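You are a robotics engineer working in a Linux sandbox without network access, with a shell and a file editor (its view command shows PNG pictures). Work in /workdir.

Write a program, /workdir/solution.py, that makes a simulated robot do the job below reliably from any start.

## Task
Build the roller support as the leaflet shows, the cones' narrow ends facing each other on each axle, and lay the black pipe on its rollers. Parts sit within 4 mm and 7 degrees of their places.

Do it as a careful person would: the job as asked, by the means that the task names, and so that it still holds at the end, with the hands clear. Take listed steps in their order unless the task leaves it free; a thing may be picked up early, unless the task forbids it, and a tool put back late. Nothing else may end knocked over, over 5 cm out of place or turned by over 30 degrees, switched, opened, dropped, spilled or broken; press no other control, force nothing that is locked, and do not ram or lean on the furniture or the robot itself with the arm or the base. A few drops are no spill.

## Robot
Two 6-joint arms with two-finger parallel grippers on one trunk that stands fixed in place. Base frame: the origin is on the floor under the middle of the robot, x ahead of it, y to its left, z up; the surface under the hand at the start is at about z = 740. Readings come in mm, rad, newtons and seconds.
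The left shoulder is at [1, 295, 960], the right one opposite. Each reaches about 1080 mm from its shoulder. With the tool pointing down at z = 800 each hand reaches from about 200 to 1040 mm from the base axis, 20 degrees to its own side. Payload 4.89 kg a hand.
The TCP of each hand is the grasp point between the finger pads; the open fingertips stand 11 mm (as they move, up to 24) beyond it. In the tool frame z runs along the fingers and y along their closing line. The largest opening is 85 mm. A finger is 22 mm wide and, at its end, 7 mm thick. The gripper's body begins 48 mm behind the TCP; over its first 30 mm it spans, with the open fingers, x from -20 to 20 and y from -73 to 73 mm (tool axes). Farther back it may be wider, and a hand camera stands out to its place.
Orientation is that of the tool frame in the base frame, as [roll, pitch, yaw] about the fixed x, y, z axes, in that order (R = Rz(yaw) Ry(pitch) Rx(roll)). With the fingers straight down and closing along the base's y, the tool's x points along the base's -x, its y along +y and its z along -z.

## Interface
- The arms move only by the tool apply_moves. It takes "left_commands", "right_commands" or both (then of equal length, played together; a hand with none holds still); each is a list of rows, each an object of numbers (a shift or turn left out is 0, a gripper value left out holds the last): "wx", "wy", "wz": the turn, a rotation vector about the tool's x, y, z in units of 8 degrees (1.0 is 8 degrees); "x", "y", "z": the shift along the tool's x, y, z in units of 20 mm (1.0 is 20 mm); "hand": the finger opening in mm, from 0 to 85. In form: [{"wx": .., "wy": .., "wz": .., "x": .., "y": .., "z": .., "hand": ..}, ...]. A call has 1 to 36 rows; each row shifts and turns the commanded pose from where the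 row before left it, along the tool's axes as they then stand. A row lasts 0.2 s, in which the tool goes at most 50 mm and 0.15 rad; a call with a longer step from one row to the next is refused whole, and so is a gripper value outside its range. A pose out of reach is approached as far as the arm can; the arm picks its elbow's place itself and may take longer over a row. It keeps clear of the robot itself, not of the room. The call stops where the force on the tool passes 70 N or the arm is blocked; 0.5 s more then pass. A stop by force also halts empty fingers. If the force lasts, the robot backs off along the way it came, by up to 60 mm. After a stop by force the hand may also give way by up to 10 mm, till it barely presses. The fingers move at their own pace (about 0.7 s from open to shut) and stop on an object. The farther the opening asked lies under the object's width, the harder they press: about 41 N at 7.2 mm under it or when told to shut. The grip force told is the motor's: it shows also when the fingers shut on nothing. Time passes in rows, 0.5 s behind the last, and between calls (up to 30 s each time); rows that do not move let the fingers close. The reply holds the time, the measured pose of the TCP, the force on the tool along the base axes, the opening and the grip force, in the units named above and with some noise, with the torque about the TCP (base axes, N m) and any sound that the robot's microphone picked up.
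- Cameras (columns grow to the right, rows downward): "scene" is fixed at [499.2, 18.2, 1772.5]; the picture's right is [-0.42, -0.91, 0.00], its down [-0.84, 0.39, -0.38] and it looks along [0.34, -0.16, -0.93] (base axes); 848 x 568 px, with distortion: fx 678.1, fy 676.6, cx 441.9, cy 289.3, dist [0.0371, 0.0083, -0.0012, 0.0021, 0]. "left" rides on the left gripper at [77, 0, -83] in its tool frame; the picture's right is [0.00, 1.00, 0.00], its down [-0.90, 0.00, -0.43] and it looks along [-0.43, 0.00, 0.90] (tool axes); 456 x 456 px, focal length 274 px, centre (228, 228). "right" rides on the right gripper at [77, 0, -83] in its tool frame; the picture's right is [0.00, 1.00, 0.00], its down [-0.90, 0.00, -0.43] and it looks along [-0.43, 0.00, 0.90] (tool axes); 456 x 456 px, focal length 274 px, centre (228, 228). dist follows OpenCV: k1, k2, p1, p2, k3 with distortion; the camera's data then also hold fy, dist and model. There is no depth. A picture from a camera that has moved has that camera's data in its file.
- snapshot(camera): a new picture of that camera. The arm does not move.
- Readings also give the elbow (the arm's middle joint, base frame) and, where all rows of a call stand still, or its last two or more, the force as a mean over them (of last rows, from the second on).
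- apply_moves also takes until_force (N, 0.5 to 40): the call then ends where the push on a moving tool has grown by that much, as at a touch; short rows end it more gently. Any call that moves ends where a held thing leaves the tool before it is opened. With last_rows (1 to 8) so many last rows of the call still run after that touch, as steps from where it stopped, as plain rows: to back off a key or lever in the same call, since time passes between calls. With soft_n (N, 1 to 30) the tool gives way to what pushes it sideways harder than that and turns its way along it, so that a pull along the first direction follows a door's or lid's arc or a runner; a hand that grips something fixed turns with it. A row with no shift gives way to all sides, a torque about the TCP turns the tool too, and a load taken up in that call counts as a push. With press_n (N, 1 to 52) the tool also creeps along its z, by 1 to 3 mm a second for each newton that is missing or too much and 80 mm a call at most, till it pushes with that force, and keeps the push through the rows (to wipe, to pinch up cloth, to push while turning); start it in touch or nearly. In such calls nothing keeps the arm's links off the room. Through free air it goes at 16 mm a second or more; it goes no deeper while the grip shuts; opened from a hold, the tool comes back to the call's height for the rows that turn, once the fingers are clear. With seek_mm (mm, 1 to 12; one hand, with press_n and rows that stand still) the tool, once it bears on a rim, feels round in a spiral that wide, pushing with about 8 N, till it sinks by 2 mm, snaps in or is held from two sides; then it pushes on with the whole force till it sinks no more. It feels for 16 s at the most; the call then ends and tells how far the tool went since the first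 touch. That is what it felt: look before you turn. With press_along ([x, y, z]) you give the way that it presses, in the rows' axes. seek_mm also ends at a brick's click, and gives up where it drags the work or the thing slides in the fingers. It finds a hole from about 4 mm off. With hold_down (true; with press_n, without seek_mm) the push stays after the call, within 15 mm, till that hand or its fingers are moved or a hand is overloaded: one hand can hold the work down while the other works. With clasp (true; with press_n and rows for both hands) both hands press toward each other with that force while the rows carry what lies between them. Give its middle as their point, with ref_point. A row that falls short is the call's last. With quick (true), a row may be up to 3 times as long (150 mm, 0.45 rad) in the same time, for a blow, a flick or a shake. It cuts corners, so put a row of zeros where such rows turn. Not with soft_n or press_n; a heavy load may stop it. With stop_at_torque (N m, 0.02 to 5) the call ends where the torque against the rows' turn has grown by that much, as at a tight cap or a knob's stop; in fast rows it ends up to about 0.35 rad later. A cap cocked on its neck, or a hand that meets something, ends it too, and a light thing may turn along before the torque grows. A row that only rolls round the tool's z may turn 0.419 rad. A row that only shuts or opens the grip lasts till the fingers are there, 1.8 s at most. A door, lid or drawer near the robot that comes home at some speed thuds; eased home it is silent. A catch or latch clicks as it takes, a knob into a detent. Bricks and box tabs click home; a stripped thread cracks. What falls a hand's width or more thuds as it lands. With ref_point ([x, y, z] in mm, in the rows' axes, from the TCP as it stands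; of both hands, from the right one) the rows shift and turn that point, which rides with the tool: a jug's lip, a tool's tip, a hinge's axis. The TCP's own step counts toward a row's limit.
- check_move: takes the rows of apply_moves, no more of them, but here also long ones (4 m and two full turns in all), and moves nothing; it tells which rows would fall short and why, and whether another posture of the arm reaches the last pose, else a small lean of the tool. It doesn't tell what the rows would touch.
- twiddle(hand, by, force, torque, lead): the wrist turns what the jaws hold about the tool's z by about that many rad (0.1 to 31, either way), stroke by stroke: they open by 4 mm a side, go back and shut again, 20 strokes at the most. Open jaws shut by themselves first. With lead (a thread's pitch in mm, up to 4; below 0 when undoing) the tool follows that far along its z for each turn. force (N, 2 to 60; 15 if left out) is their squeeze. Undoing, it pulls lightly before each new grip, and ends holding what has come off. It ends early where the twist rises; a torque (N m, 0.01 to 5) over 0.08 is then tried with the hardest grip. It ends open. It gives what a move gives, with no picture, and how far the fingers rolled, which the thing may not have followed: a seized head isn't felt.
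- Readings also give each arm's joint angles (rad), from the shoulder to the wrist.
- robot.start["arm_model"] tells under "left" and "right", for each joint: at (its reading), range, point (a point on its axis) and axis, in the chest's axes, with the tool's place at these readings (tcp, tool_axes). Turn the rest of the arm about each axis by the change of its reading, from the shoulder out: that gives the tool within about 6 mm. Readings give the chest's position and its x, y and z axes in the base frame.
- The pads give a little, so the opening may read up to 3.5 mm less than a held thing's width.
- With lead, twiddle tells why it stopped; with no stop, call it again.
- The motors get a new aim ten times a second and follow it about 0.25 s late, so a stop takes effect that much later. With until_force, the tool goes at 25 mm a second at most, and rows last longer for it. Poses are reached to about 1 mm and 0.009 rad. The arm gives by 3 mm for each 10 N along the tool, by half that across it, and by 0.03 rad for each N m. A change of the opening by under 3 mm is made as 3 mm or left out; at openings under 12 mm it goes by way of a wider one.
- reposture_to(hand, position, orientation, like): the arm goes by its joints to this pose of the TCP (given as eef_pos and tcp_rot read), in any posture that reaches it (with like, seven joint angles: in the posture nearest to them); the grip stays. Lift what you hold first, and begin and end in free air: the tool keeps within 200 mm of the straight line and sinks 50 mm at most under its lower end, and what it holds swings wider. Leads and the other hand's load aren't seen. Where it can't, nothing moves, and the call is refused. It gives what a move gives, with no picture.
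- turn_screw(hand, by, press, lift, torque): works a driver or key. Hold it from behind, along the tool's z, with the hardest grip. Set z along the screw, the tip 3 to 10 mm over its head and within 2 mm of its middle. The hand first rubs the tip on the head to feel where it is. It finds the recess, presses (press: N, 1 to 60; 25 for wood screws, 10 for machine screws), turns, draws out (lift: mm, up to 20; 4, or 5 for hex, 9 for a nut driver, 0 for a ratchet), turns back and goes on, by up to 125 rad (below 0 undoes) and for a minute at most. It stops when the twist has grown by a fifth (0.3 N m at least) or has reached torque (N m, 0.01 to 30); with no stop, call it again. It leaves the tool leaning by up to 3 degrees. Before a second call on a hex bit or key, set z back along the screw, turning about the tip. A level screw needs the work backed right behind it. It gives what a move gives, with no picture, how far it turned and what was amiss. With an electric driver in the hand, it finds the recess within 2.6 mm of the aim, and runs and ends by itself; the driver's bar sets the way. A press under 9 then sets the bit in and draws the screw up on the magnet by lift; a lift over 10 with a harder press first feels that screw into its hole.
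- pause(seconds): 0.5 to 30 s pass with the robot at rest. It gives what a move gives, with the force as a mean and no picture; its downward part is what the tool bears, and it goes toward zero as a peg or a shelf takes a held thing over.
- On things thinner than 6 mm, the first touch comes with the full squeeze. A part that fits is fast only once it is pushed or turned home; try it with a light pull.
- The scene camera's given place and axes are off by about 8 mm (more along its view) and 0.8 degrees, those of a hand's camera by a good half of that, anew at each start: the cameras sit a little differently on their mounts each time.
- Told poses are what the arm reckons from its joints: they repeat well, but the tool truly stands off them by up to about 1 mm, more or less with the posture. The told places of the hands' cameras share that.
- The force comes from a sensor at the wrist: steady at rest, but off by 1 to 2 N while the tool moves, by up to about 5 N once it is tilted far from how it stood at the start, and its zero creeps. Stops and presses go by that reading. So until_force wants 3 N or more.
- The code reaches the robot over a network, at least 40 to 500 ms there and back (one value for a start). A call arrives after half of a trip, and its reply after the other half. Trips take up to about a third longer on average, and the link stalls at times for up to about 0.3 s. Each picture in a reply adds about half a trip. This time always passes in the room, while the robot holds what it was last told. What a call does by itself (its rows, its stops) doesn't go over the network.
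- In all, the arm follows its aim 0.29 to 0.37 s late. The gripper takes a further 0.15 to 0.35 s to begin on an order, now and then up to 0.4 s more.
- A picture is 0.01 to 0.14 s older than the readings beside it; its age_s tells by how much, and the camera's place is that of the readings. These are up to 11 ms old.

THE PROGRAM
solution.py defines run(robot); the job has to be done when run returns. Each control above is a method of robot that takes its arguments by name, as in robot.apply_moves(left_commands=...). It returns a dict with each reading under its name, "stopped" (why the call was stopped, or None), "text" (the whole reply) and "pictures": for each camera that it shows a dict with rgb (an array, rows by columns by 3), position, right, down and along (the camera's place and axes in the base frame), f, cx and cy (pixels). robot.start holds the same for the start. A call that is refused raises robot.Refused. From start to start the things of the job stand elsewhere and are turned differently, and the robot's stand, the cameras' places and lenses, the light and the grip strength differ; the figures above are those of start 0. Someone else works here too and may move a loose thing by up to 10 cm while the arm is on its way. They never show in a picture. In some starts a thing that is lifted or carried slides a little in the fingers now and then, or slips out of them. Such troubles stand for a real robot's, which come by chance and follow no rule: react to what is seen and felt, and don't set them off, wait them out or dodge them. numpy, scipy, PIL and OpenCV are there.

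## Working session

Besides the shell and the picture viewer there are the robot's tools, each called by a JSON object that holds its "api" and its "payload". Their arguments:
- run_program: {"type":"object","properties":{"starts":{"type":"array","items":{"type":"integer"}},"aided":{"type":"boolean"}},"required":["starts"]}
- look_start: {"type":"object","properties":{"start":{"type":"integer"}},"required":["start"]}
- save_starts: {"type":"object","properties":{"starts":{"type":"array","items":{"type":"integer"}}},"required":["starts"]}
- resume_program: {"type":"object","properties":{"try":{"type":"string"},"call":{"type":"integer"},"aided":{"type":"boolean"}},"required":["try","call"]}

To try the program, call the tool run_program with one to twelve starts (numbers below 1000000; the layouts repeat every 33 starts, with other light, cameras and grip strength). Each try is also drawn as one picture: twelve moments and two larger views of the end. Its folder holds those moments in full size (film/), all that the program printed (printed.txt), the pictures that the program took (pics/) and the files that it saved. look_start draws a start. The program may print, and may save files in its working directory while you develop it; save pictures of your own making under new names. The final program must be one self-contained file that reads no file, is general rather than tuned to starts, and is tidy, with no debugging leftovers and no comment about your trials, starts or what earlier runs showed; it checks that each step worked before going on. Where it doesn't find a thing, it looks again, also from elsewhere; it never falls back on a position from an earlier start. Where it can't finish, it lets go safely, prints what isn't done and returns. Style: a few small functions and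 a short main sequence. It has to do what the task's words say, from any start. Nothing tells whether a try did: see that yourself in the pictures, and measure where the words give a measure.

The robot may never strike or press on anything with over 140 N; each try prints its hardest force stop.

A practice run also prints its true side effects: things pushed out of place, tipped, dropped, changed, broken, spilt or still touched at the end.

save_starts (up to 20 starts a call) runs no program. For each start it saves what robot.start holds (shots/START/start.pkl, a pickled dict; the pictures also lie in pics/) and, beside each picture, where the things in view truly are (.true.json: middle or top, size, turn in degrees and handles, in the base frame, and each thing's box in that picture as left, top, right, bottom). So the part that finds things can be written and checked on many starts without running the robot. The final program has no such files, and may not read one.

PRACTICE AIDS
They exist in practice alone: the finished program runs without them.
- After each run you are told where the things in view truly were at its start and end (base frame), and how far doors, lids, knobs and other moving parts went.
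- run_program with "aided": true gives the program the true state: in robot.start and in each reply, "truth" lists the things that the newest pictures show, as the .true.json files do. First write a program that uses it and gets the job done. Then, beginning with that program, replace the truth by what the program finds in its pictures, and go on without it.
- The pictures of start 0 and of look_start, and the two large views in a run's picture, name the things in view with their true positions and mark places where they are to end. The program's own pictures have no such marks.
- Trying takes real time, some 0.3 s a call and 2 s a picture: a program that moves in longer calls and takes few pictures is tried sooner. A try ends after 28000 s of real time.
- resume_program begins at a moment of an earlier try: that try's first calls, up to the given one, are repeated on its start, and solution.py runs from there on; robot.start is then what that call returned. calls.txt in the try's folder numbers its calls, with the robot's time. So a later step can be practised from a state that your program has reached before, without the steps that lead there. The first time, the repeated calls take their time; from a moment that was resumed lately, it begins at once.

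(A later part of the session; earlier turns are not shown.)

```bash
cd /workdir/s; ls -la; wc -l *.py; cat mk.sh; cat a_geom.py b_models.py
```

```text
total 136
drwxr-xr-x 2 agent agent  4096 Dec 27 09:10 .
drwxr-xr-x 8 agent agent  4096 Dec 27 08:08 ..
-rw-r--r-- 1 agent agent  3006 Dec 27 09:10 a_geom.py
-rw-r--r-- 1 agent agent  8330 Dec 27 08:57 b_models.py
-rw-r--r-- 1 agent agent 14950 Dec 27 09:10 c_vision.py
-rw-r--r-- 1 agent agent  1553 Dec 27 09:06 chk.py
-rw-r--r-- 1 agent agent  8148 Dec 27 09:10 d_plan.py
-rw-r--r-- 1 agent agent  3078 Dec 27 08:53 dev.py
-rw-r--r-- 1 agent agent  2719 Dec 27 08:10 dimfit.py
-rw-r--r-- 1 agent agent  2992 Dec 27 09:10 e_arm.py
-rw-r--r-- 1 agent agent 12270 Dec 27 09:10 f_job.py
-rw-r--r-- 1 agent agent   349 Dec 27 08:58 hv.py
-rwxr-xr-x 1 agent agent   227 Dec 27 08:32 mk.sh
-rw-r--r-- 1 agent agent   367 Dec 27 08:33 pv.py
-rw-r--r-- 1 agent agent   864 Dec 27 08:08 t1.py
-rw-r--r-- 1 agent agent  1282 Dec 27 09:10 t10.py
-rw-r--r-- 1 agent agent  4075 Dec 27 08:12 t2.py
-rw-r--r-- 1 agent agent   675 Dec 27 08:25 t3.py
-rw-r--r-- 1 agent agent    96 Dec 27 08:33 t4.py
-rw-r--r-- 1 agent agent   332 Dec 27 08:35 t5.py
-rw-r--r-- 1 agent agent  1199 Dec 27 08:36 t6.py
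-rw-r--r-- 1 agent agent  1656 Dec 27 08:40 t7.py
-rw-r--r-- 1 agent agent   863 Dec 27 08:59 t8.py
-rw-r--r-- 1 agent agent   952 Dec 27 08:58 t9.py
-rw-r--r-- 1 agent agent  4804 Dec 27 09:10 wrap.py
   97 a_geom.py
  159 b_models.py
  261 c_vision.py
   26 chk.py
  154 d_plan.py
   48 dev.py
   42 dimfit.py
   67 e_arm.py
  255 f_job.py
    7 hv.py
    7 pv.py
   15 t1.py
   12 t10.py
   51 t2.py
   11 t3.py
    2 t4.py
    6 t5.py
   21 t6.py
   28 t7.py
   11 t8.py
   18 t9.py
   75 wrap.py
 1373 total
#!/bin/sh
cd /workdir/s; cat a_*.py b_*.py c_*.py d_*.py e_*.py f_*.py > ../solution.py; [ "$1" = final ] || cat wrap.py >> ../solution.py; python3 -c "import ast;ast.parse(open('../solution.py').read())"; wc -l ../solution.py
"""Build the roller support and lay the pipe on its rollers.

Every thing is modelled as a few convex solids. The same models are fitted to the hand
cameras' pictures and used to choose grips and paths. Lengths are in mm, angles in degrees,
and a pose is a 4 x 4 matrix in the base frame.
"""
from collections import namedtuple
from functools import cache
from itertools import product

import cv2
import numpy as np
from scipy.linalg import block_diag
from scipy.ndimage import gaussian_filter1d
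from scipy.spatial import ConvexHull
from scipy.spatial.transform import Rotation

X, Y, Z = np.eye(3)
TABLE = 740


class Trouble(Exception):
    """A step did not work."""


class Missing(Trouble):
    """A thing is not where it was."""

    def __init__(self, thing):
        super().__init__(f'the {thing.kind} is not where it was')
        self.thing = thing


# ---------------------------------------------------------------- poses

def shift(*place):
    pose = np.eye(4)
    pose[:3, 3] = np.hstack(place)
    return pose


def turn(axis, degrees=1):
    pose = np.eye(4)
    pose[:3, :3] = Rotation.from_rotvec(np.multiply(axis, degrees), degrees=True).as_matrix()
    return pose


def apply(pose, points):
    return points @ pose[:3, :3].T + pose[:3, 3]


def unit(vectors):
    return vectors / np.maximum(np.linalg.norm(vectors, axis=-1, keepdims=True), 1e-9)


def offset(pose, other):
    """The shift and the rotation vector that lead from pose to other, in pose's axes."""
    step = inv(pose) @ other
    return step[:3, 3], Rotation.from_matrix(step[:3, :3]).as_rotvec(degrees=True)


inv, norm = np.linalg.inv, np.linalg.norm
DOWN = turn(Y, 180)


# ---------------------------------------------------------------- shapes

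class Solid:
    """A convex body of one paint."""
    BEVELS = unit(np.array([d for d in product((-1, 0, 1), repeat=3) if any(d)]))

    def __init__(self, paint, corners):
        self.paint, self.corners = paint, np.array(corners, float)
        faces = ConvexHull(self.corners).equations[:, :3]
        self.normals = np.unique(np.vstack([faces, self.BEVELS]).round(5), axis=0)
        self.limits = (self.corners @ self.normals.T).max(0)
        self.low, self.high = self.corners.min(0), self.corners.max(0)

    def hit(self, origin, rays):
        """How far each ray runs before it enters the body."""
        slope = rays @ self.normals.T
        reach = (self.limits - self.normals @ origin) / np.where(slope == 0, 1e-9, slope)
        enter = np.where(slope < 0, reach, -np.inf).max(1)
        leave = np.where(slope < 0, np.inf, reach).min(1)
        return np.where((0 < enter) & (enter < leave), enter, np.inf)


def box(paint, xs, ys, zs):
    return Solid(paint, list(product(xs, ys, zs)))


def lathe(paint, profile, y=0, z=0):
    """A turned body along x; its profile is pairs of x and radius."""
    angles = np.arange(32) * np.pi / 16
    return Solid(paint, [(x, y + r * np.cos(a), z + r * np.sin(a)) for x, r in profile for a in angles])


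AXLE_Y, AXLE_Z, AXLE_END, PIN_HOLE = (-50, 50), 55, -121.5, -109
PEG_Y, PEG_Z = {'sleeve': (-387, -183, 183, 387), 'cone': (-325, -245, 245, 325)}, 55
HALF_LENGTH, SAG = {'sleeve': 9, 'cone': 15}, .6
REVERSIBLE = ('sleeve', 'pipe')


def bench_shape():
    """The racks, the pin block and the pipe's cradle, from the table top midway between the racks."""
    solids = []
    for side in (-1, 1):
        solids += [box('wood', (12.5, 24.5), (side * 165, side * 405), (6, 66)),
                   box('wood', (-11.3, 28.3), (side * 150.2, side * 419.8), (0, 6))]
    solids += [box('wood', (-236.3, -116.7), (368.2, 411.8), (0, 6)), box('wood', (-221.3, -131.7), (376, 404), (6, 34)),
               box('wood', (-211, -151), (-349.8, -190.2), (0, 6))]
    for kind, places in PEG_Y.items():
        end = -2 * HALF_LENGTH[kind] - 2
        for y in places:
            solids += [lathe('wood', [(0, 6.5), (end + 2, 6.5), (end, 4.5)], y, PEG_Z),
                       lathe('wood', [(0, 9.5), (12.5, 9.5)], y, PEG_Z)]
    return solids


SHAPES = {
    'bench': bench_shape(),
    'room': [box('table', (-290, 240), (-505, 457), (-40, 0)), box('paper', (-200, 400), (495, 900), (-700, 1200)),
             box('paper', (-1200, 400), (-700, -508), (-700, 1200)), box('paper', (246, 400), (-700, 900), (-700, 1200)),
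             Solid('paper', [(x, y, z) for x, z in ((52, 0), (204, 255), (240, 0)) for y in (-217, 217)])],
    'chair': [box('red', (-158.8, 11), (-90, 90), (0, 10)), box('red', (0, 8), (-75, 75), (10, 69))]
             + [lathe('steel', [(0, 6.5), (AXLE_END + 3, 6.5), (AXLE_END, 3.5)], y, AXLE_Z) for y in AXLE_Y],
    'sleeve': [lathe('brass', [(-9, 12), (9, 12)])],
    'cone': [lathe('cream', [(-15, 14), (5, 25), (15, 25)])],
    'cheek': [box('red', (-75, 75), (-3, 3), (-45, 14)), box('red', (-75, 75), (3, 31), (-45, -40))],
    'pin': [lathe('blue', [(-24.5, 6), (-21.5, 8), (-8.5, 8)]), lathe('mirror', [(-8.5, 4), (.5, 4)]),
            lathe('mirror', [(.5, 2.2), (20, 2.2), (24.5, 1)])],
    'pipe': [lathe('yellow', [(end * 88, 24.4), (end * 100.2, 24.4)]) for end in (-1, 1)]
            + [lathe('black', [(-88, 23.8), (88, 23.8)])],
}


class Thing:
    """A part, or a place for one. It rides on its holder; a shift by way (holder's axes) frees it from there."""

    def __init__(self, kind, local, holder=None, way=(0, 0, 0), solids=None):
        self.kind, self.local, self.holder, self.way = kind, local, holder, np.array(way, float)
        self.solids = solids or SHAPES[kind]
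        self.corners = np.vstack([solid.corners for solid in self.solids])

    @property
    def pose(self):
        return self.holder.pose @ self.local if self.holder else self.local

    @property
    def way_out(self):
        return self.holder.pose[:3, :3] @ self.way if self.holder else self.way

    def settle(self, pose, holder=None, way=(0, 0, 0)):
        self.local, self.holder, self.way = inv(holder.pose) @ pose if holder else pose, holder, np.array(way, float)


def on_peg(bench, kind, peg_kind, y):
    half = HALF_LENGTH[kind]
    return Thing(kind, shift(-half, y, PEG_Z - SAG), bench, (-2 * HALF_LENGTH[peg_kind] - 7, 0, 0))


def stock(bench):
    """The parts in their holders."""
    return ([on_peg(bench, kind, kind, y) for kind, places in PEG_Y.items() for y in places]
            + [Thing('pin', shift(x, 390, 34.5) @ turn(Y, 90), bench, (0, 0, 30)) for x in (-206.5, -146.5)]
            + [Thing('pipe', shift(-181, -270, 29.5) @ turn(Z, 90), bench)])


def leaflet(chair):
    """The parts' places on the chair, in the leaflet's order."""
    seats = []
    for kind, x, flip in (('sleeve', -9, 0), ('cone', -33, 0), ('cone', -63, 180), ('sleeve', -87, 0)):
        way = (AXLE_END - 5 - HALF_LENGTH[kind] - x, 0, 0)
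        seats += [Thing(kind, shift(x, y, AXLE_Z) @ turn(Z, flip), chair, way) for y in AXLE_Y]
    seats.append(Thing('cheek', shift(-99, 0, AXLE_Z + .7) @ turn(Z, 90), chair, (AXLE_END - 8 + 99, 0, 0)))
    seats += [Thing('pin', shift(PIN_HOLE, y, AXLE_Z + 7) @ turn(Y, 90), chair, (0, 0, 29)) for y in AXLE_Y]
    seats.append(Thing('pipe', shift(-48, 0, AXLE_Z + 40.7) @ turn(Z, 90), chair, (0, 0, 12)))
    return seats


# ---------------------------------------------------------------- the hand's and the arm's shape

def fingertip(opening):
    """How far the fingertips stand beyond the TCP."""
    return 24 - 13 * (opening / 85) ** 3


def finger_sections(opening):
    """Rows of z, half width in x, inner y and outer y, from the body to the tip."""
    tip, half = fingertip(opening), opening / 2
    return np.array([(-80, 20, 0, 73), (-58, 20, 0, 62 + half / 4), (-57, 20, 12 + half / 4, 61 + half / 4),
                     (tip - 43, 15, half + 1, half + 29), (tip - 37, 13, half, half + 13),
                     (tip - 6, 11, half, half + 12.5), (tip, 11, half, half + 7)])


def hand_shape(opening):
    rows = finger_sections(opening)
    return [Solid('hand', [(s * (x + 1), side * y, z) for z, x, *ys in rows[i:i + 2] for y in ys for s in (-1, 1)])
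            for i in (0, 2, 3, 4, 5) for side in (-1, 1)]


def hand_points(poses, opening):
    """Points on the fingers' edges at each tool pose."""
    rows = finger_sections(opening)
    heights = np.r_[-80:rows[3, 0]:9, np.linspace(rows[3, 0], rows[5, 0], 10), rows[6, 0]]
    sections = np.transpose([np.interp(heights, rows[:, 0], column) for column in rows.T])
    points = [(s * x, side * y, z, 1) for z, x, inner, outer in sections for side in (-1, 1)
              for s, y in ((-1, inner), (-1, outer), (0, outer), (1, outer), (1, inner))]
    return np.array(points) @ poses[..., :3, :].swapaxes(-1, -2)


def limbs(side, poses):
    """For tool poses: balls (x, y, z, radius) that cover the forearm, the wrist and the camera,
    the reach to spare, and the angle of the last joint."""
    place, x, z = poses[..., :3, 3], poses[..., :3, 0], poses[..., :3, 2]
    base, flange = np.array([60, 420 * side, 960]), place - 242 * z
    east, north = (flange - base)[..., 0], (flange - base)[..., 1]
    heading = np.arctan2(north, east) + side * np.arcsin(134 / np.maximum(np.hypot(east, north), 135))
    out = np.cos(heading)[..., None] * X + np.sin(heading)[..., None] * Y
    across = np.cross(Z, out)
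    pivot = unit(np.cross(z, across))
    knuckle = flange - 100 * pivot
    wrist = knuckle + 127 * side * across
    far, high = ((wrist - base) * out).sum(-1), (wrist - base)[..., 2]
    span = np.hypot(far, high)
    rise = np.arctan2(high, far) + np.arccos(np.clip((425 ** 2 - 392 ** 2 + span ** 2) / (850 * span), -1, 1))
    elbow = base + 425 * (np.cos(rise)[..., None] * out + np.sin(rise)[..., None] * Z) - 7 * side * across
    links = [(elbow, wrist, 44, 9), (wrist + 20 * side * across, knuckle - 20 * pivot, 44, 4),
             (knuckle, flange - 20 * z, 44, 3), (flange, place - 105 * z, 42, 4),
             (place + 85 * x - 95 * z, place + 40 * x - 130 * z, 25, 3), (place - 44 * x - 100 * z,) * 2 + (26, 1)]
    balls = [np.concatenate([a + (b - a) * t, np.full_like(a[..., :1], radius)], -1)
             for a, b, radius, count in links for t in np.linspace(0, 1, count)]
    roll = np.degrees(np.arctan2((np.cross(x, pivot) * z).sum(-1), -(pivot * x).sum(-1)))
    return np.stack(balls, -2), 817 - span, roll


def gap(points, things, radius=0, within=6):
    """The least distance from things to each set of points, or of balls round them."""
    columns = np.ascontiguousarray(points.reshape(-1, 3).T)
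    radius = np.broadcast_to(radius, points.shape[:-1]).ravel()
    least, margin = np.full(len(radius), float(within)), radius.max(initial=0) + within

    def near(columns, corners):
        low, high = corners.min(0)[:, None] - margin, corners.max(0)[:, None] + margin
        return np.flatnonzero(((columns > low) & (columns < high)).all(0))

    for thing in things:
        rough = near(columns, apply(thing.pose, thing.corners))
        local = thing.pose[:3, :3].T @ (columns[:, rough] - thing.pose[:3, 3:])
        for solid in thing.solids:
            close = near(local, solid.corners)
            distance = (solid.normals @ local[:, close] - solid.limits[:, None]).max(0) - radius[rough[close]]
            least[rough[close]] = np.minimum(least[rough[close]], distance)
    return least.reshape(points.shape[:-1]).min(-1)
```

```bash
cd /workdir/s; cat c_vision.py
```

```text
# ---------------------------------------------------------------- seeing

PAINTS = {'table': (140, 140, 140), 'paper': (200, 200, 200), 'mirror': (170, 170, 170), 'hand': (30, 30, 30),
          'steel': (170, 170, 170), 'black': (55, 55, 58), 'red': (140, 45, 42), 'brass': (165, 120, 30),
          'yellow': (210, 175, 35), 'wood': (120, 85, 45), 'blue': (50, 90, 165), 'cream': (185, 177, 157)}
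PAINT = {name: number for number, name in enumerate(PAINTS)}
COLOURS = np.array(list(PAINTS.values()), float)


def hue(colours, grey=140):
    """Which of a few distinct paints each colour shows, beside a table as bright as grey."""
    r, g, b = np.moveaxis(colours, -1, 0)
    light, yellow = colours.max(-1) / grey, (g - b) / np.maximum(r - b, 1)
    full = np.ptp(colours, axis=-1) / (colours.max(-1) + 10)
    tests = {'hand': light < .3, 'blue': (full > .3) & (b > r), 'red': (full > .3) & (yellow < .27), 'brass': full > .6,
             'wood': full > .3, 'cream': (light > 1.5) | (light > .9) & (r - b > .08 * grey) & (yellow > .4)}
    return np.select(list(tests.values()), [PAINT[name] for name in tests], PAINT['table'])


def whiteness(pictures):
    """The colour cast of a camera, from the grey table in its pictures."""
    rgb = np.vstack([cv2.blur(picture['rgb'], (5, 5))[:260:4, ::4].reshape(-1, 3) for picture in pictures]) + 1.
    rgb = rgb[(rgb.min(1) > 45) & (rgb.max(1) < 245) & (rgb.min(1) > .6 * rgb.max(1))]
    return np.median(rgb / rgb.mean(1, keepdims=True), 0)


def contrast(front, back):
    """The mix of R, G and B in which the front paint stands out, whatever the shading."""
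    step = COLOURS[front] - COLOURS[back]
    hue = step - step.mean(-1, keepdims=True)
    stark = (front == PAINT['black']) & (back == PAINT['table']) | (front == PAINT['cream']) & (back == PAINT['hand'])
    stark |= front == PAINT['mirror']
    return unit(hue) * (norm(hue, axis=-1) > 15)[:, None] + .3 * unit(step) * stark[:, None]


class View:
    """One picture of a hand's camera."""

    def __init__(self, arm, picture):
        self.arm, self.focal = arm, picture['f']
        self.rgb = (picture['rgb'] / arm.white).astype(np.float32)
        self.centre = np.array([picture['cx'], picture['cy']]) - .5
        self.told = shift(picture['position'])
        self.told[:3, :3] = np.transpose([picture['right'], picture['down'], picture['along']])
        self.hand = Thing('hand', arm.pose, solids=hand_shape(arm.opening))

    @property
    def camera(self):
        return self.told @ self.arm.mount

    def project(self, points):
        local = apply(inv(self.camera), points)
        return local[..., :2] / np.maximum(local[..., 2:], 1) * self.focal + self.centre

    def rays(self, pixels):
        return unit(np.c_[(pixels - self.centre) / self.focal, np.ones(len(pixels))] @ self.camera[:3, :3].T)

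    def inside(self, pixels):
        return ((pixels > 2) & (pixels < 2 * self.centre - 2)).all(-1)

    def cast(self, things, pixels):
        """The paint that the models show at each pixel, and how far away it is."""
        rays, paint = self.rays(pixels), np.zeros(len(pixels), int)
        depth = np.full(len(pixels), np.inf)
        for thing in things + [self.hand]:
            eye, local = apply(inv(thing.pose), self.camera[:3, 3]), rays @ thing.pose[:3, :3]
            for solid in thing.solids:
                middle, size = (solid.low + solid.high) / 2 - eye, norm(solid.high - solid.low) / 2
                near = np.flatnonzero(middle @ middle - (local @ middle) ** 2 < size ** 2)
                reach = solid.hit(eye, local[near])
                first = reach < depth[near]
                paint[near[first]], depth[near[first]] = PAINT[solid.paint], reach[first]
        return paint, depth

    def outline(self, thing, things):
        """Visible points on a thing's outline, their outward ways in the picture, and the paints on both sides."""
        rows = [np.zeros((0, 6))]
        for solid in thing.solids:
            corners = apply(thing.pose, solid.corners)
            if solid.paint in ('table', 'paper') or apply(inv(self.camera), corners)[:, 2].min() < 15:
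                continue
            pixels = self.project(corners)
            ring = cv2.convexHull(pixels.astype(np.float32), returnPoints=False)[:, 0]
            ring = np.r_[ring, ring[0]]
            sides = np.diff(pixels[ring], axis=0)
            ends = np.r_[0, np.cumsum(norm(sides, axis=1))]
            along = np.arange(.5, ends[-1], np.clip(ends[-1] / 150, 1.5, 5))
            points = np.transpose([np.interp(along, ends, values) for values in corners[ring].T])
            outward = unit(sides[np.searchsorted(ends, along) - 1, ::-1] * (1, -1))
            rows.append(np.c_[points, outward, np.full(len(along), PAINT[solid.paint])])
        rows = np.vstack(rows)
        rows = rows[self.inside(self.project(rows[:, :3]))]
        points, outward, front = rows[:, :3], rows[:, 3:5], rows[:, 5].astype(int)
        probes = self.project(points) + np.array([-2, -.3, .3, 2])[:, None, None] * outward
        paint, depth = (found.reshape(4, -1) for found in self.cast(things, probes.reshape(-1, 2)))
        seen = (paint[0] == front) & (paint[1] == front) & (paint[2] == paint[3])
        seen &= depth[1:3].min(0) > norm(points - self.camera[:3, 3], axis=1) - 25
        seen &= contrast(front, paint[3]).any(1)
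        return points[seen], outward[seen], front[seen], paint[3, seen]

    def edges(self, points, outward, front, back, reach):
        """How many pixels outward of each outline point the picture's edge lies, and how clear it is."""
        steps = np.arange(-reach - 3, reach + 3.1, .5)
        line = (self.project(points)[:, None] + steps[:, None] * outward[:, None]).astype(np.float32)
        colours = cv2.remap(self.rgb, line, None, cv2.INTER_LINEAR, borderMode=cv2.BORDER_REPLICATE)
        fall = -2 * gaussian_filter1d(np.einsum('nsc,nc->ns', colours, contrast(front, back)), 2, order=1)
        fall = np.where((front == PAINT['mirror'])[:, None], abs(fall), fall)
        best = fall[:, 6:-6].argmax(1) + 6
        before, peak, after = (fall[np.arange(len(best)), best + i] for i in (-1, 0, 1))
        error = steps[best] + .25 * (before - after) / np.minimum(before - 2 * peak + after, -1e-6)
        found = (peak >= np.maximum(before, after)) & (peak > 1.5)
        return np.where(found, error, reach), found * np.minimum(peak / 6, 1)

    def pull(self, points, outward, frame):
        """Pixels that outline points move outward for each mm and degree that a frame moves."""
        local = apply(inv(self.camera), points)
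        grade = np.c_[outward, -(outward * local[:, :2]).sum(1) / local[:, 2]] * self.focal / local[:, 2:]
        grade = grade @ self.camera[:3, :3].T @ frame[:3, :3]
        return np.c_[grade, np.radians(np.cross(apply(inv(frame), points), grade))]


def nudge(step):
    return shift(step[:3]) @ turn(step[3:6])


def play(thing, level, height=0, tilt=0, yaw=0):
    """Freedom for a thing to shift and turn along the room's axes."""
    return block_diag(thing.pose[:3, :3].T * (level, level, height), thing.pose[:3, :3].T * (tilt, tilt, yaw))


def fit(views, things, free, reach, calibrate=False):
    """Move things onto the pictures' edges, and with calibrate the camera's mount too.

    For each thing to be moved, free holds six likely motions in its own axes; what it holds goes along.
    Returns for each the share of its outline that the pictures confirm.
    """
    arm, moving = views[0].arm, list(free)
    measured = [thing for thing in things if thing in free or thing.holder in free]
    starts, mount = [thing.local for thing in moving], arm.mount
    motions = block_diag(*free.values(), np.diag([6, 6, 6, 1, 1, 1]) * calibrate, .3 * np.eye(len(PAINTS)))
    state, size = np.zeros(len(motions)), 6 * len(moving) + 6
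    for reach in (reach, reach, max(reach / 2, 3), max(reach / 4, 3), 3):
        rows = [np.zeros((0, len(motions) + 4))]
        for view, (number, thing) in product(views, enumerate(measured)):
            points, outward, front, back = view.outline(thing, things)
            if len(points):
                error, weight = view.edges(points, outward, front, back, reach)
                grade = np.hstack([view.pull(points, outward, other.pose) if other in (thing, thing.holder)
                                   else np.zeros((len(points), 6)) for other in moving]
                                  + [-view.pull(points, outward, view.camera), np.eye(len(PAINTS))[front]]) @ motions
                slack = np.maximum(1, .7 * view.focal / norm(points - view.camera[:3, 3], axis=1))
                rows.append(np.c_[grade, error + grade[:, :size] @ state[:size], weight, slack, [number] * len(points)])
        rows = np.vstack(rows)
        grade, (error, weight, slack, owner) = rows[:, :-4], rows[:, -4:].T
        for spread in np.geomspace(reach, reach / 5, 6):
            trust = weight / (1 + ((error - grade @ state) / spread) ** 2) ** 2 / (2 * spread) ** 2
            state = np.linalg.solve(grade.T * trust @ grade + np.eye(len(state)), grade.T * trust @ error)
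        steps = motions @ state
        for number, thing in enumerate(moving):
            thing.local = starts[number] @ nudge(steps[6 * number:])
        arm.mount = mount @ nudge(steps[size - 6:])
    good = (weight > 0) & (abs(error - grade @ state) < slack)
    return {thing: good[owner == number].sum() / ((owner == number).sum() + 10) for number, thing in enumerate(measured)}


def resting_poses(kind, step):
    """The ways that a thing can lie on the table, with the middle of its first solid over the origin."""
    thing = Thing(kind, None)
    tilts = {'sleeve': [0 * Y, 90 * Y], 'cone': [90 * Y, -90 * Y, -29 * Y], 'pin': [0 * Y, -90 * Y]}.get(kind, [0 * Y])
    for tilt in tilts:
        yaws = range(-8, 9, 2) if kind == 'bench' else range(0, 180 if kind in REVERSIBLE else 360, step)
        for yaw in [0] if abs(tilt[1]) == 90 else yaws:
            pose = turn(Z, yaw) @ turn(tilt) @ shift(-thing.solids[0].corners.mean(0))
            yield shift(0, 0, TABLE - apply(pose, thing.corners)[:, 2].min()) @ pose


def guesses(views, thing, others, things):
    """Resting poses at which the pictures show a thing's paint and nothing else explains that, the best first."""
    solids = [(np.eye(4), solid) for solid in thing.solids[:4] if np.ptp(PAINTS[solid.paint]) > 20]
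    solids += [(part.local, part.solids[0]) for part in things if part.holder is thing and part.kind != 'room']
    count, dice = 80 // len(solids), np.random.default_rng(0)
    points = np.vstack([dice.dirichlet(np.full(len(solid.corners), 2 / len(solid.corners)), count)
                        @ apply(local, solid.corners) for local, solid in solids])
    wanted = np.repeat(hue(COLOURS[[PAINT[solid.paint] for _, solid in solids]]), count)
    patches, found = [Patches(view, others) for view in views], []
    for pose in resting_poses(thing.kind, 10):
        level = apply(pose, thing.solids[0].corners.mean(0))[2]
        places = np.unique(np.round(np.vstack([seen.places(wanted[0], level) for seen in patches]) / 5), axis=0) * 5
        for chair in (other for other in others if other.kind == 'chair'):
            base, local = chair.solids[0], apply(inv(chair.pose), places)
            places[((local > base.low) & (local < base.high))[:, :2].all(1), 2] = base.high[2]
        if len(places):
            score = sum(seen.agreement(places[:, None] + apply(pose, points), wanted) for seen in patches)
            found.append((score.max(), shift(places[score.argmax()]) @ pose))
    return [pose for score, pose in sorted(found, key=lambda guess: -guess[0]) if score > .25]


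def search(views, thing, things, height=0):
    """Put a thing where the pictures show it best; returns the confirmed share of its outline."""
    others = [other for other in things if thing not in (other, other.holder)]
    results, tried, large = [(0, thing.pose)], [], thing.kind in ('bench', 'chair')

    def attempt(pose, tilt=0):
        thing.settle(pose)
        for _ in range(2 if tilt else 1):
            share = fit(views, things, {thing: play(thing, 15, height or tilt, tilt, 10)}, 12)[thing]
        if gap(apply(thing.pose, thing.corners), others) > -4:
            results.append((share - .08 * bool(tilt), thing.pose))

    def ranking():
        return sorted(results, key=lambda result: -result[0])

    for pose in guesses(views, thing, others, things):
        apart = (norm(way) > 30 or norm(twist) > 25 for way, twist in (offset(pose, old) for old in tried))
        if len(tried) < (6 if large else 14) and all(apart):
            tried.append(pose)
            attempt(pose)
    if thing.kind == 'chair':
        for pose in [ranking()[0][1] @ shift(x, 0, 0) @ turn(Z, 180) for x in (-175, -150, -125)]:
            attempt(pose)
    if not large and ranking()[0][0] < .7:
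        for pose in [pose for _, pose in ranking()[:3]] + tried[:4]:
            attempt(pose, tilt=15)
    share, pose = ranking()[0]
    thing.settle(pose)
    return share


class Patches:
    """A picture's coarse hues, beside those that the known things explain."""
    STEP = 3

    def __init__(self, view, known):
        colours = cv2.blur(view.rgb, (3, 3))[::self.STEP, ::self.STEP]
        pixels = np.argwhere(colours[..., 0] >= 0)[:, ::-1] * self.STEP
        paint, self.depth = (found.reshape(colours.shape[:2]) for found in view.cast(known, pixels))
        self.view, self.seen = view, hue(colours, np.median(colours[paint == PAINT['table']]))
        expected = hue(COLOURS)[paint]
        self.news = (expected != self.seen) & (paint != PAINT['paper']) & (self.seen != PAINT['hand'])
        self.news &= (expected != PAINT['brass']) | (self.seen != PAINT['wood'])

    def fits(self, wanted, cell=...):
        """Whether pixels show a hue that nothing else explains; brass in the shade looks like wood."""
        seen = self.seen[cell]
        return self.news[cell] & ((seen == wanted) | (seen == PAINT['wood']) & (wanted == PAINT['brass']))

    def places(self, wanted, height):
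        """The spots on the floor under such pixels, if they lie at that height."""
        rays = self.view.rays(np.argwhere(self.fits(wanted))[:, ::-1] * self.STEP)
        rays, eye = rays[rays[:, 2] < -.4], self.view.camera[:3, 3]
        return (eye + rays * (height - eye[2]) / rays[:, 2:]) * (1, 1, 0)

    def agreement(self, points, wanted):
        pixels = self.view.project(points)
        inside = self.view.inside(pixels)
        cell = tuple(np.moveaxis(np.round(pixels[..., ::-1] * inside[..., None] / self.STEP).astype(int), -1, 0))
        visible = inside & (norm(points - self.view.camera[:3, 3], axis=-1) < self.depth[cell] + 10)
        wrong = (self.seen[cell] != wanted) & (self.seen[cell] != PAINT['hand'])
        return (visible * np.where(self.fits(wanted, cell), 1, -.7 * wrong)).mean(-1)
```

```bash
cd /workdir/s; cat d_plan.py e_arm.py
```

```text
# ---------------------------------------------------------------- choosing grips and paths

# A way to hold a part: the width between the pads, the opening to come and go with, the stretch of the part's
# x axis that the pads hold, and whether they hold it by its ends instead.
Hold = namedtuple('Hold', 'width opening start end by_ends', defaults=[0, 0, False])
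HOLDS = {'sleeve': [Hold(24, 31, -9, 9), Hold(18, 25, by_ends=True)],
         'cone': [Hold(50, 58, 5, 15), Hold(30, 38, by_ends=True)],
         'pin': [Hold(16, 24, -21.5, -8.5), Hold(49, 57, by_ends=True)],
         'cheek': [Hold(6, 20, -9, 9)], 'pipe': [Hold(48, 62, -9, 9)]}
CRUISE, BACK = TABLE + 110, 45
Move = namedtuple('Move', 'cost arm hold grip part pick seat')


@cache
def grips(kind, hold):
    """Tool poses in the part's frame, and how poorly each holds."""
    line, tip, poses, costs = np.linspace(hold.start, hold.end, 9)[:, None] * X, fingertip(hold.width), [], []
    flips = (0,) if kind in REVERSIBLE else (0, 180)
    pitches = [0] if hold.by_ends else np.arange(-90, 91, 7.5)
    alongs = [0] if hold.by_ends else (-8.5, -6, -3, 0, 3, 6, 8.5) if kind == 'sleeve' else (-6, -3, 0, 3, 6)
    for flip, pitch, along, depth in product(flips, pitches, alongs, (2, 6, 10, 15, 20, 26)):
        grip = shift(line[4] + along * X) @ turn(Y, pitch) @ turn(Z, flip + 90 * hold.by_ends) @ DOWN @ shift(0, 0, depth - tip)
        x, _, z = apply(inv(grip), line).T
        cover = np.clip(np.minimum((11 - abs(x)) / 3, (tip - z) / 10), 0, 1).mean()
        if cover > .18:
            poses.append(grip), costs.append(3 * (1 - cover) + .01 * abs(along) + .05 * (26 - depth))
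    return np.array(poses), np.array(costs)


@cache
def symmetries(kind):
    """The turns that leave a part as it is."""
    spins = [0] if kind == 'cheek' else range(0, 360, 15 if kind == 'pin' else 6)
    flips = (0, 180) if kind in REVERSIBLE else (0,)
    return np.array([turn(X, spin) @ turn(Z, flip) for spin in spins for flip in flips])


def leaning(poses):
    lean = np.degrees(np.arccos(np.clip(-poses[..., 2, 2], -1, 1)))
    return np.where(lean < 58, (lean / 30) ** 2, np.inf)


def strain(side, poses, room):
    """How awkward tool poses are for an arm; infinite where it can't take them or would touch the room."""
    balls, spare, roll = limbs(side, poses)
    able = (spare > 6) & (abs(roll) < 168)
    clear = np.zeros(able.shape)
    clear[able] = gap(balls[able][..., :3], [room], balls[able][..., 3], 30)
    cost = leaning(poses) + (np.maximum(60 - spare, 0) / 45) ** 2 + (roll / 170) ** 8 / 2 + ((30 - clear) / 15) ** 2
    return np.where(able & (clear > 4), cost, np.inf)


def access(side, spot, hold, tools, things, room, margin=1.2):
    """The cost of taking or leaving a part at a spot with each of these tool poses; infinite where it can't be done.

    The empty hand comes and goes along its fingers; so does the loaded one where the spot has no way of its own.
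    """
    back, guided = -BACK * tools[:, :3, 2], spot.way.any()
    out = np.broadcast_to(spot.way_out, back.shape) if guided else back
    others, clear = [thing for thing in things if thing is not spot], np.full(len(tools), 6.)
    cost = np.zeros(len(tools))
    for (share, rise), loaded in product(((0, 0), (1, 0), (1, 60), (.3, 0), (.65, 0), (1, 20), (1, 40)), (False, True)):
        able = (cost < np.inf) & (clear > margin)
        poses, away = tools[able].copy(), share * (out if loaded else back)[able] + rise * Z
        poses[:, :3, 3] += away
        if share in (0, 1) and rise in (0, 60):
            cost[able] = np.maximum(cost[able], strain(side, poses, room))
        balls = limbs(side, poses)[0]
        gaps = [clear[able], gap(hand_points(poses, hold.width if loaded else hold.opening), others),
                gap(balls[..., :3], others, balls[..., 3], 12) / 2]
        if loaded and share and not guided:
            gaps.append(gap(apply(spot.pose, spot.corners) + away[:, None], others) + 2)
        clear[able] = np.min(gaps, 0)
    return np.where(clear > margin, cost + ((6 - clear) / 3.5) ** 2, np.inf)


def best_move(arms, hold, parts, seat, things, room):
    """The easiest way for one hand to bring one of the parts to the seat, or None."""
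    held, poorly = grips(seat.kind, hold)
    turns, spots = symmetries(seat.kind), parts + [seat]
    tools = np.array([spot.pose @ turns @ held[:, None] for spot in spots])
    cost = np.array([leaning(tools)] * len(arms))
    known = np.zeros(cost.shape, bool)
    for limit in np.geomspace(.5, 16, 11):
        for a, s in product(range(len(arms)), range(len(spots))):
            other_end = cost[a, -1].min(-1) if s < len(parts) else cost[a, :-1].min((0, 2))
            due = ~known[a, s] & (cost[a, s] + (poorly + other_end)[:, None] <= limit)
            if due.any():
                cost[a, s][due] = access(arms[a].side, spots[s], hold, tools[s][due], things, room)
                known[a, s] |= due
        total = poorly + cost[:, :-1].min((1, 3)) + cost[:, -1].min(-1)
        if total.min() <= limit:
            a, g = np.unravel_index(total.argmin(), total.shape)
            part, pick = divmod(cost[a, :-1, g].argmin(), len(turns))
            return Move(total.min(), arms[a], hold, held[g], parts[part], turns[pick], seat)
    return None


def best_drop(arm, seat, things, room):
    """The turn of a seat at which an arm leaves its load most easily, the way it holds it now, or None."""
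    turns, others = symmetries(seat.kind), [thing for thing in things if thing is not arm.load]
    costs = access(arm.side, seat, arm.hold, seat.pose @ turns @ inv(arm.load.local), others, room, 0)
    return turns[costs.argmin()] if costs.min() < np.inf else None


def pointing(place, along):
    """A tool pose with the fingers along a downward direction."""
    axis = np.cross(-Z, unit(along))
    return shift(place) @ turn(unit(axis), np.degrees(np.arcsin(norm(axis)))) @ DOWN


def rolled(side, pose, roll):
    """The pose turned about the fingers till the last joint stands at roll."""
    return pose @ turn(Z, roll - limbs(side, pose)[2])


def raised(pose, load):
    """The pose lifted till the hand and its load clear all that stands on the table."""
    points = np.vstack([hand_points(pose, 40), apply(pose, np.array([[110, 0, -95]]))]
                       + ([apply(pose @ load.local, load.corners)] if load else []))
    return shift(0, 0, max(CRUISE - points[:, 2].min(), 0)) @ pose


def sweep(side, start, goal):
    """Poses from start to goal that don't take the last joint past its stop."""
    rolls = limbs(side, np.array([start, goal]))[2]
    (place, along), (way, swing) = start[:3, [3, 2]].T, (goal - start)[:3, [3, 2]].T
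    count = int(max(norm(way) / 42, norm(swing) / .09, abs(rolls[1] - rolls[0]) / 6.5)) + 1
    return [rolled(side, pointing(place + t * way, along + t * swing), np.interp(t, (0, 1), rolls))
            for t in np.linspace(0, 1, count + 1)[1:]]


def route(arm, goal, room):
    """A path over the things on the table that keeps the arm off the room."""
    side, start, end = arm.side, raised(arm.aim, arm.load), raised(goal, arm.load)
    hub = pointing((640, room.pose[1, 3] + 200 * side, CRUISE + 60), -Z)
    detour = [rolled(side, hub, roll) for roll in limbs(side, np.array([start, end]))[2]]
    paths = []
    for stops in ([start, end], [start, *detour, end]):
        path = np.array([raised(pose, arm.load) for a, b in zip(stops, stops[1:]) for pose in sweep(side, a, b)])
        costs = strain(side, path, room)
        paths.append((costs.max() - costs[[0, -1]].max().clip(max=50) + len(stops) / 4, [start, *path, goal]))
    return min(paths, key=lambda found: found[0])


def viewpoint(side, target, distance, roll, room):
    """An easy tool pose that points at the target, with the last joint near roll."""
    leans = product(np.arange(-.8, .9, .2), repeat=2)
    poses = [pointing(target, (x, y, -1)) @ shift(0, 0, -distance) for x, y in leans]
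    poses = np.array([rolled(side, pose, roll) for pose in poses])
    costs = strain(side, poses, room)
    return poses[costs.argmin()] if costs.min() < np.inf else None


# ---------------------------------------------------------------- moving

class Arm:
    def __init__(self, robot, name):
        self.robot, self.name, self.side = robot, name, 1 if name == 'left' else -1
        self.mount, self.white, self.load, self.hold, self.parked = np.eye(4), None, None, None, False
        self.read(robot.start)
        self.aim = self.pose

    def read(self, reply):
        self.pose = shift(reply[f'{self.name}_eef_pos'])
        self.pose[:3, :3] = Rotation.from_euler('xyz', reply[f'{self.name}_tcp_rot']).as_matrix()
        self.opening = reply[f'{self.name}_grip_width']

    def picture(self):
        return self.robot.snapshot(camera=self.name)['pictures'][self.name]

    def look(self):
        return View(self, self.picture())

    def send(self, rows, goal, **options):
        """Play rows that lead to goal; returns whether they ran to their end."""
        for first in range(0, len(rows), 36):
            reply = self.robot.apply_moves(**{f'{self.name}_commands': rows[first:first + 36]}, **options)
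            self.read(reply)
            if reply['stopped']:
                break
        miss, twist = offset(goal, self.pose)
        arrived, soft = not reply['stopped'] and norm(miss) < 3 and norm(twist) < 2, 'soft_n' in options
        self.aim = goal @ nudge(.3 * np.r_[miss, twist]) if arrived and not soft else self.pose
        if self.load and (self.opening < 2 or 'left the tool' in (reply['stopped'] or '')):
            raise Missing(self.unload())
        return arrived or soft and not reply['stopped']

    def move(self, *goals, step=45, opening=None, **options):
        rows, pose = [], self.aim
        for goal in goals:
            way, twist = offset(pose, goal)
            count = int(max(norm(way) / step, norm(twist) / 8.3)) + 1
            for done in range(count):
                values = np.r_[turn(twist, -done / count)[:3, :3] @ way / 20, twist / 8] / count
                rows.append(dict(zip(('x', 'y', 'z', 'wx', 'wy', 'wz'), values.tolist())))
            pose = goal
        if opening is not None:
            rows[0]['hand'] = opening
        self.parked = False
        return self.send(rows + [{'x': 0}] * ('soft_n' not in options), pose, **options)

    def feel(self, way, step, force):
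        """Go straight, giving way sideways, till the force stops it; returns whether the way was free."""
        return self.move(shift(way) @ self.aim, step=step, until_force=force, soft_n=2)

    def grip(self, opening):
        self.send([{'hand': opening}, {'x': 0}], self.aim)

    def unload(self, holder=None, way=(0, 0, 0)):
        part, self.load = self.load, None
        part.settle(part.pose, holder, way)
        return part

    def withdraw(self):
        """Take the empty hand up and away from the work."""
        if raised(self.aim, None)[2, 3] > self.aim[2, 3] + 1:
            self.move(self.aim @ shift(0, 0, -BACK), step=15)
        self.move(raised(self.aim, None), opening=85)
```

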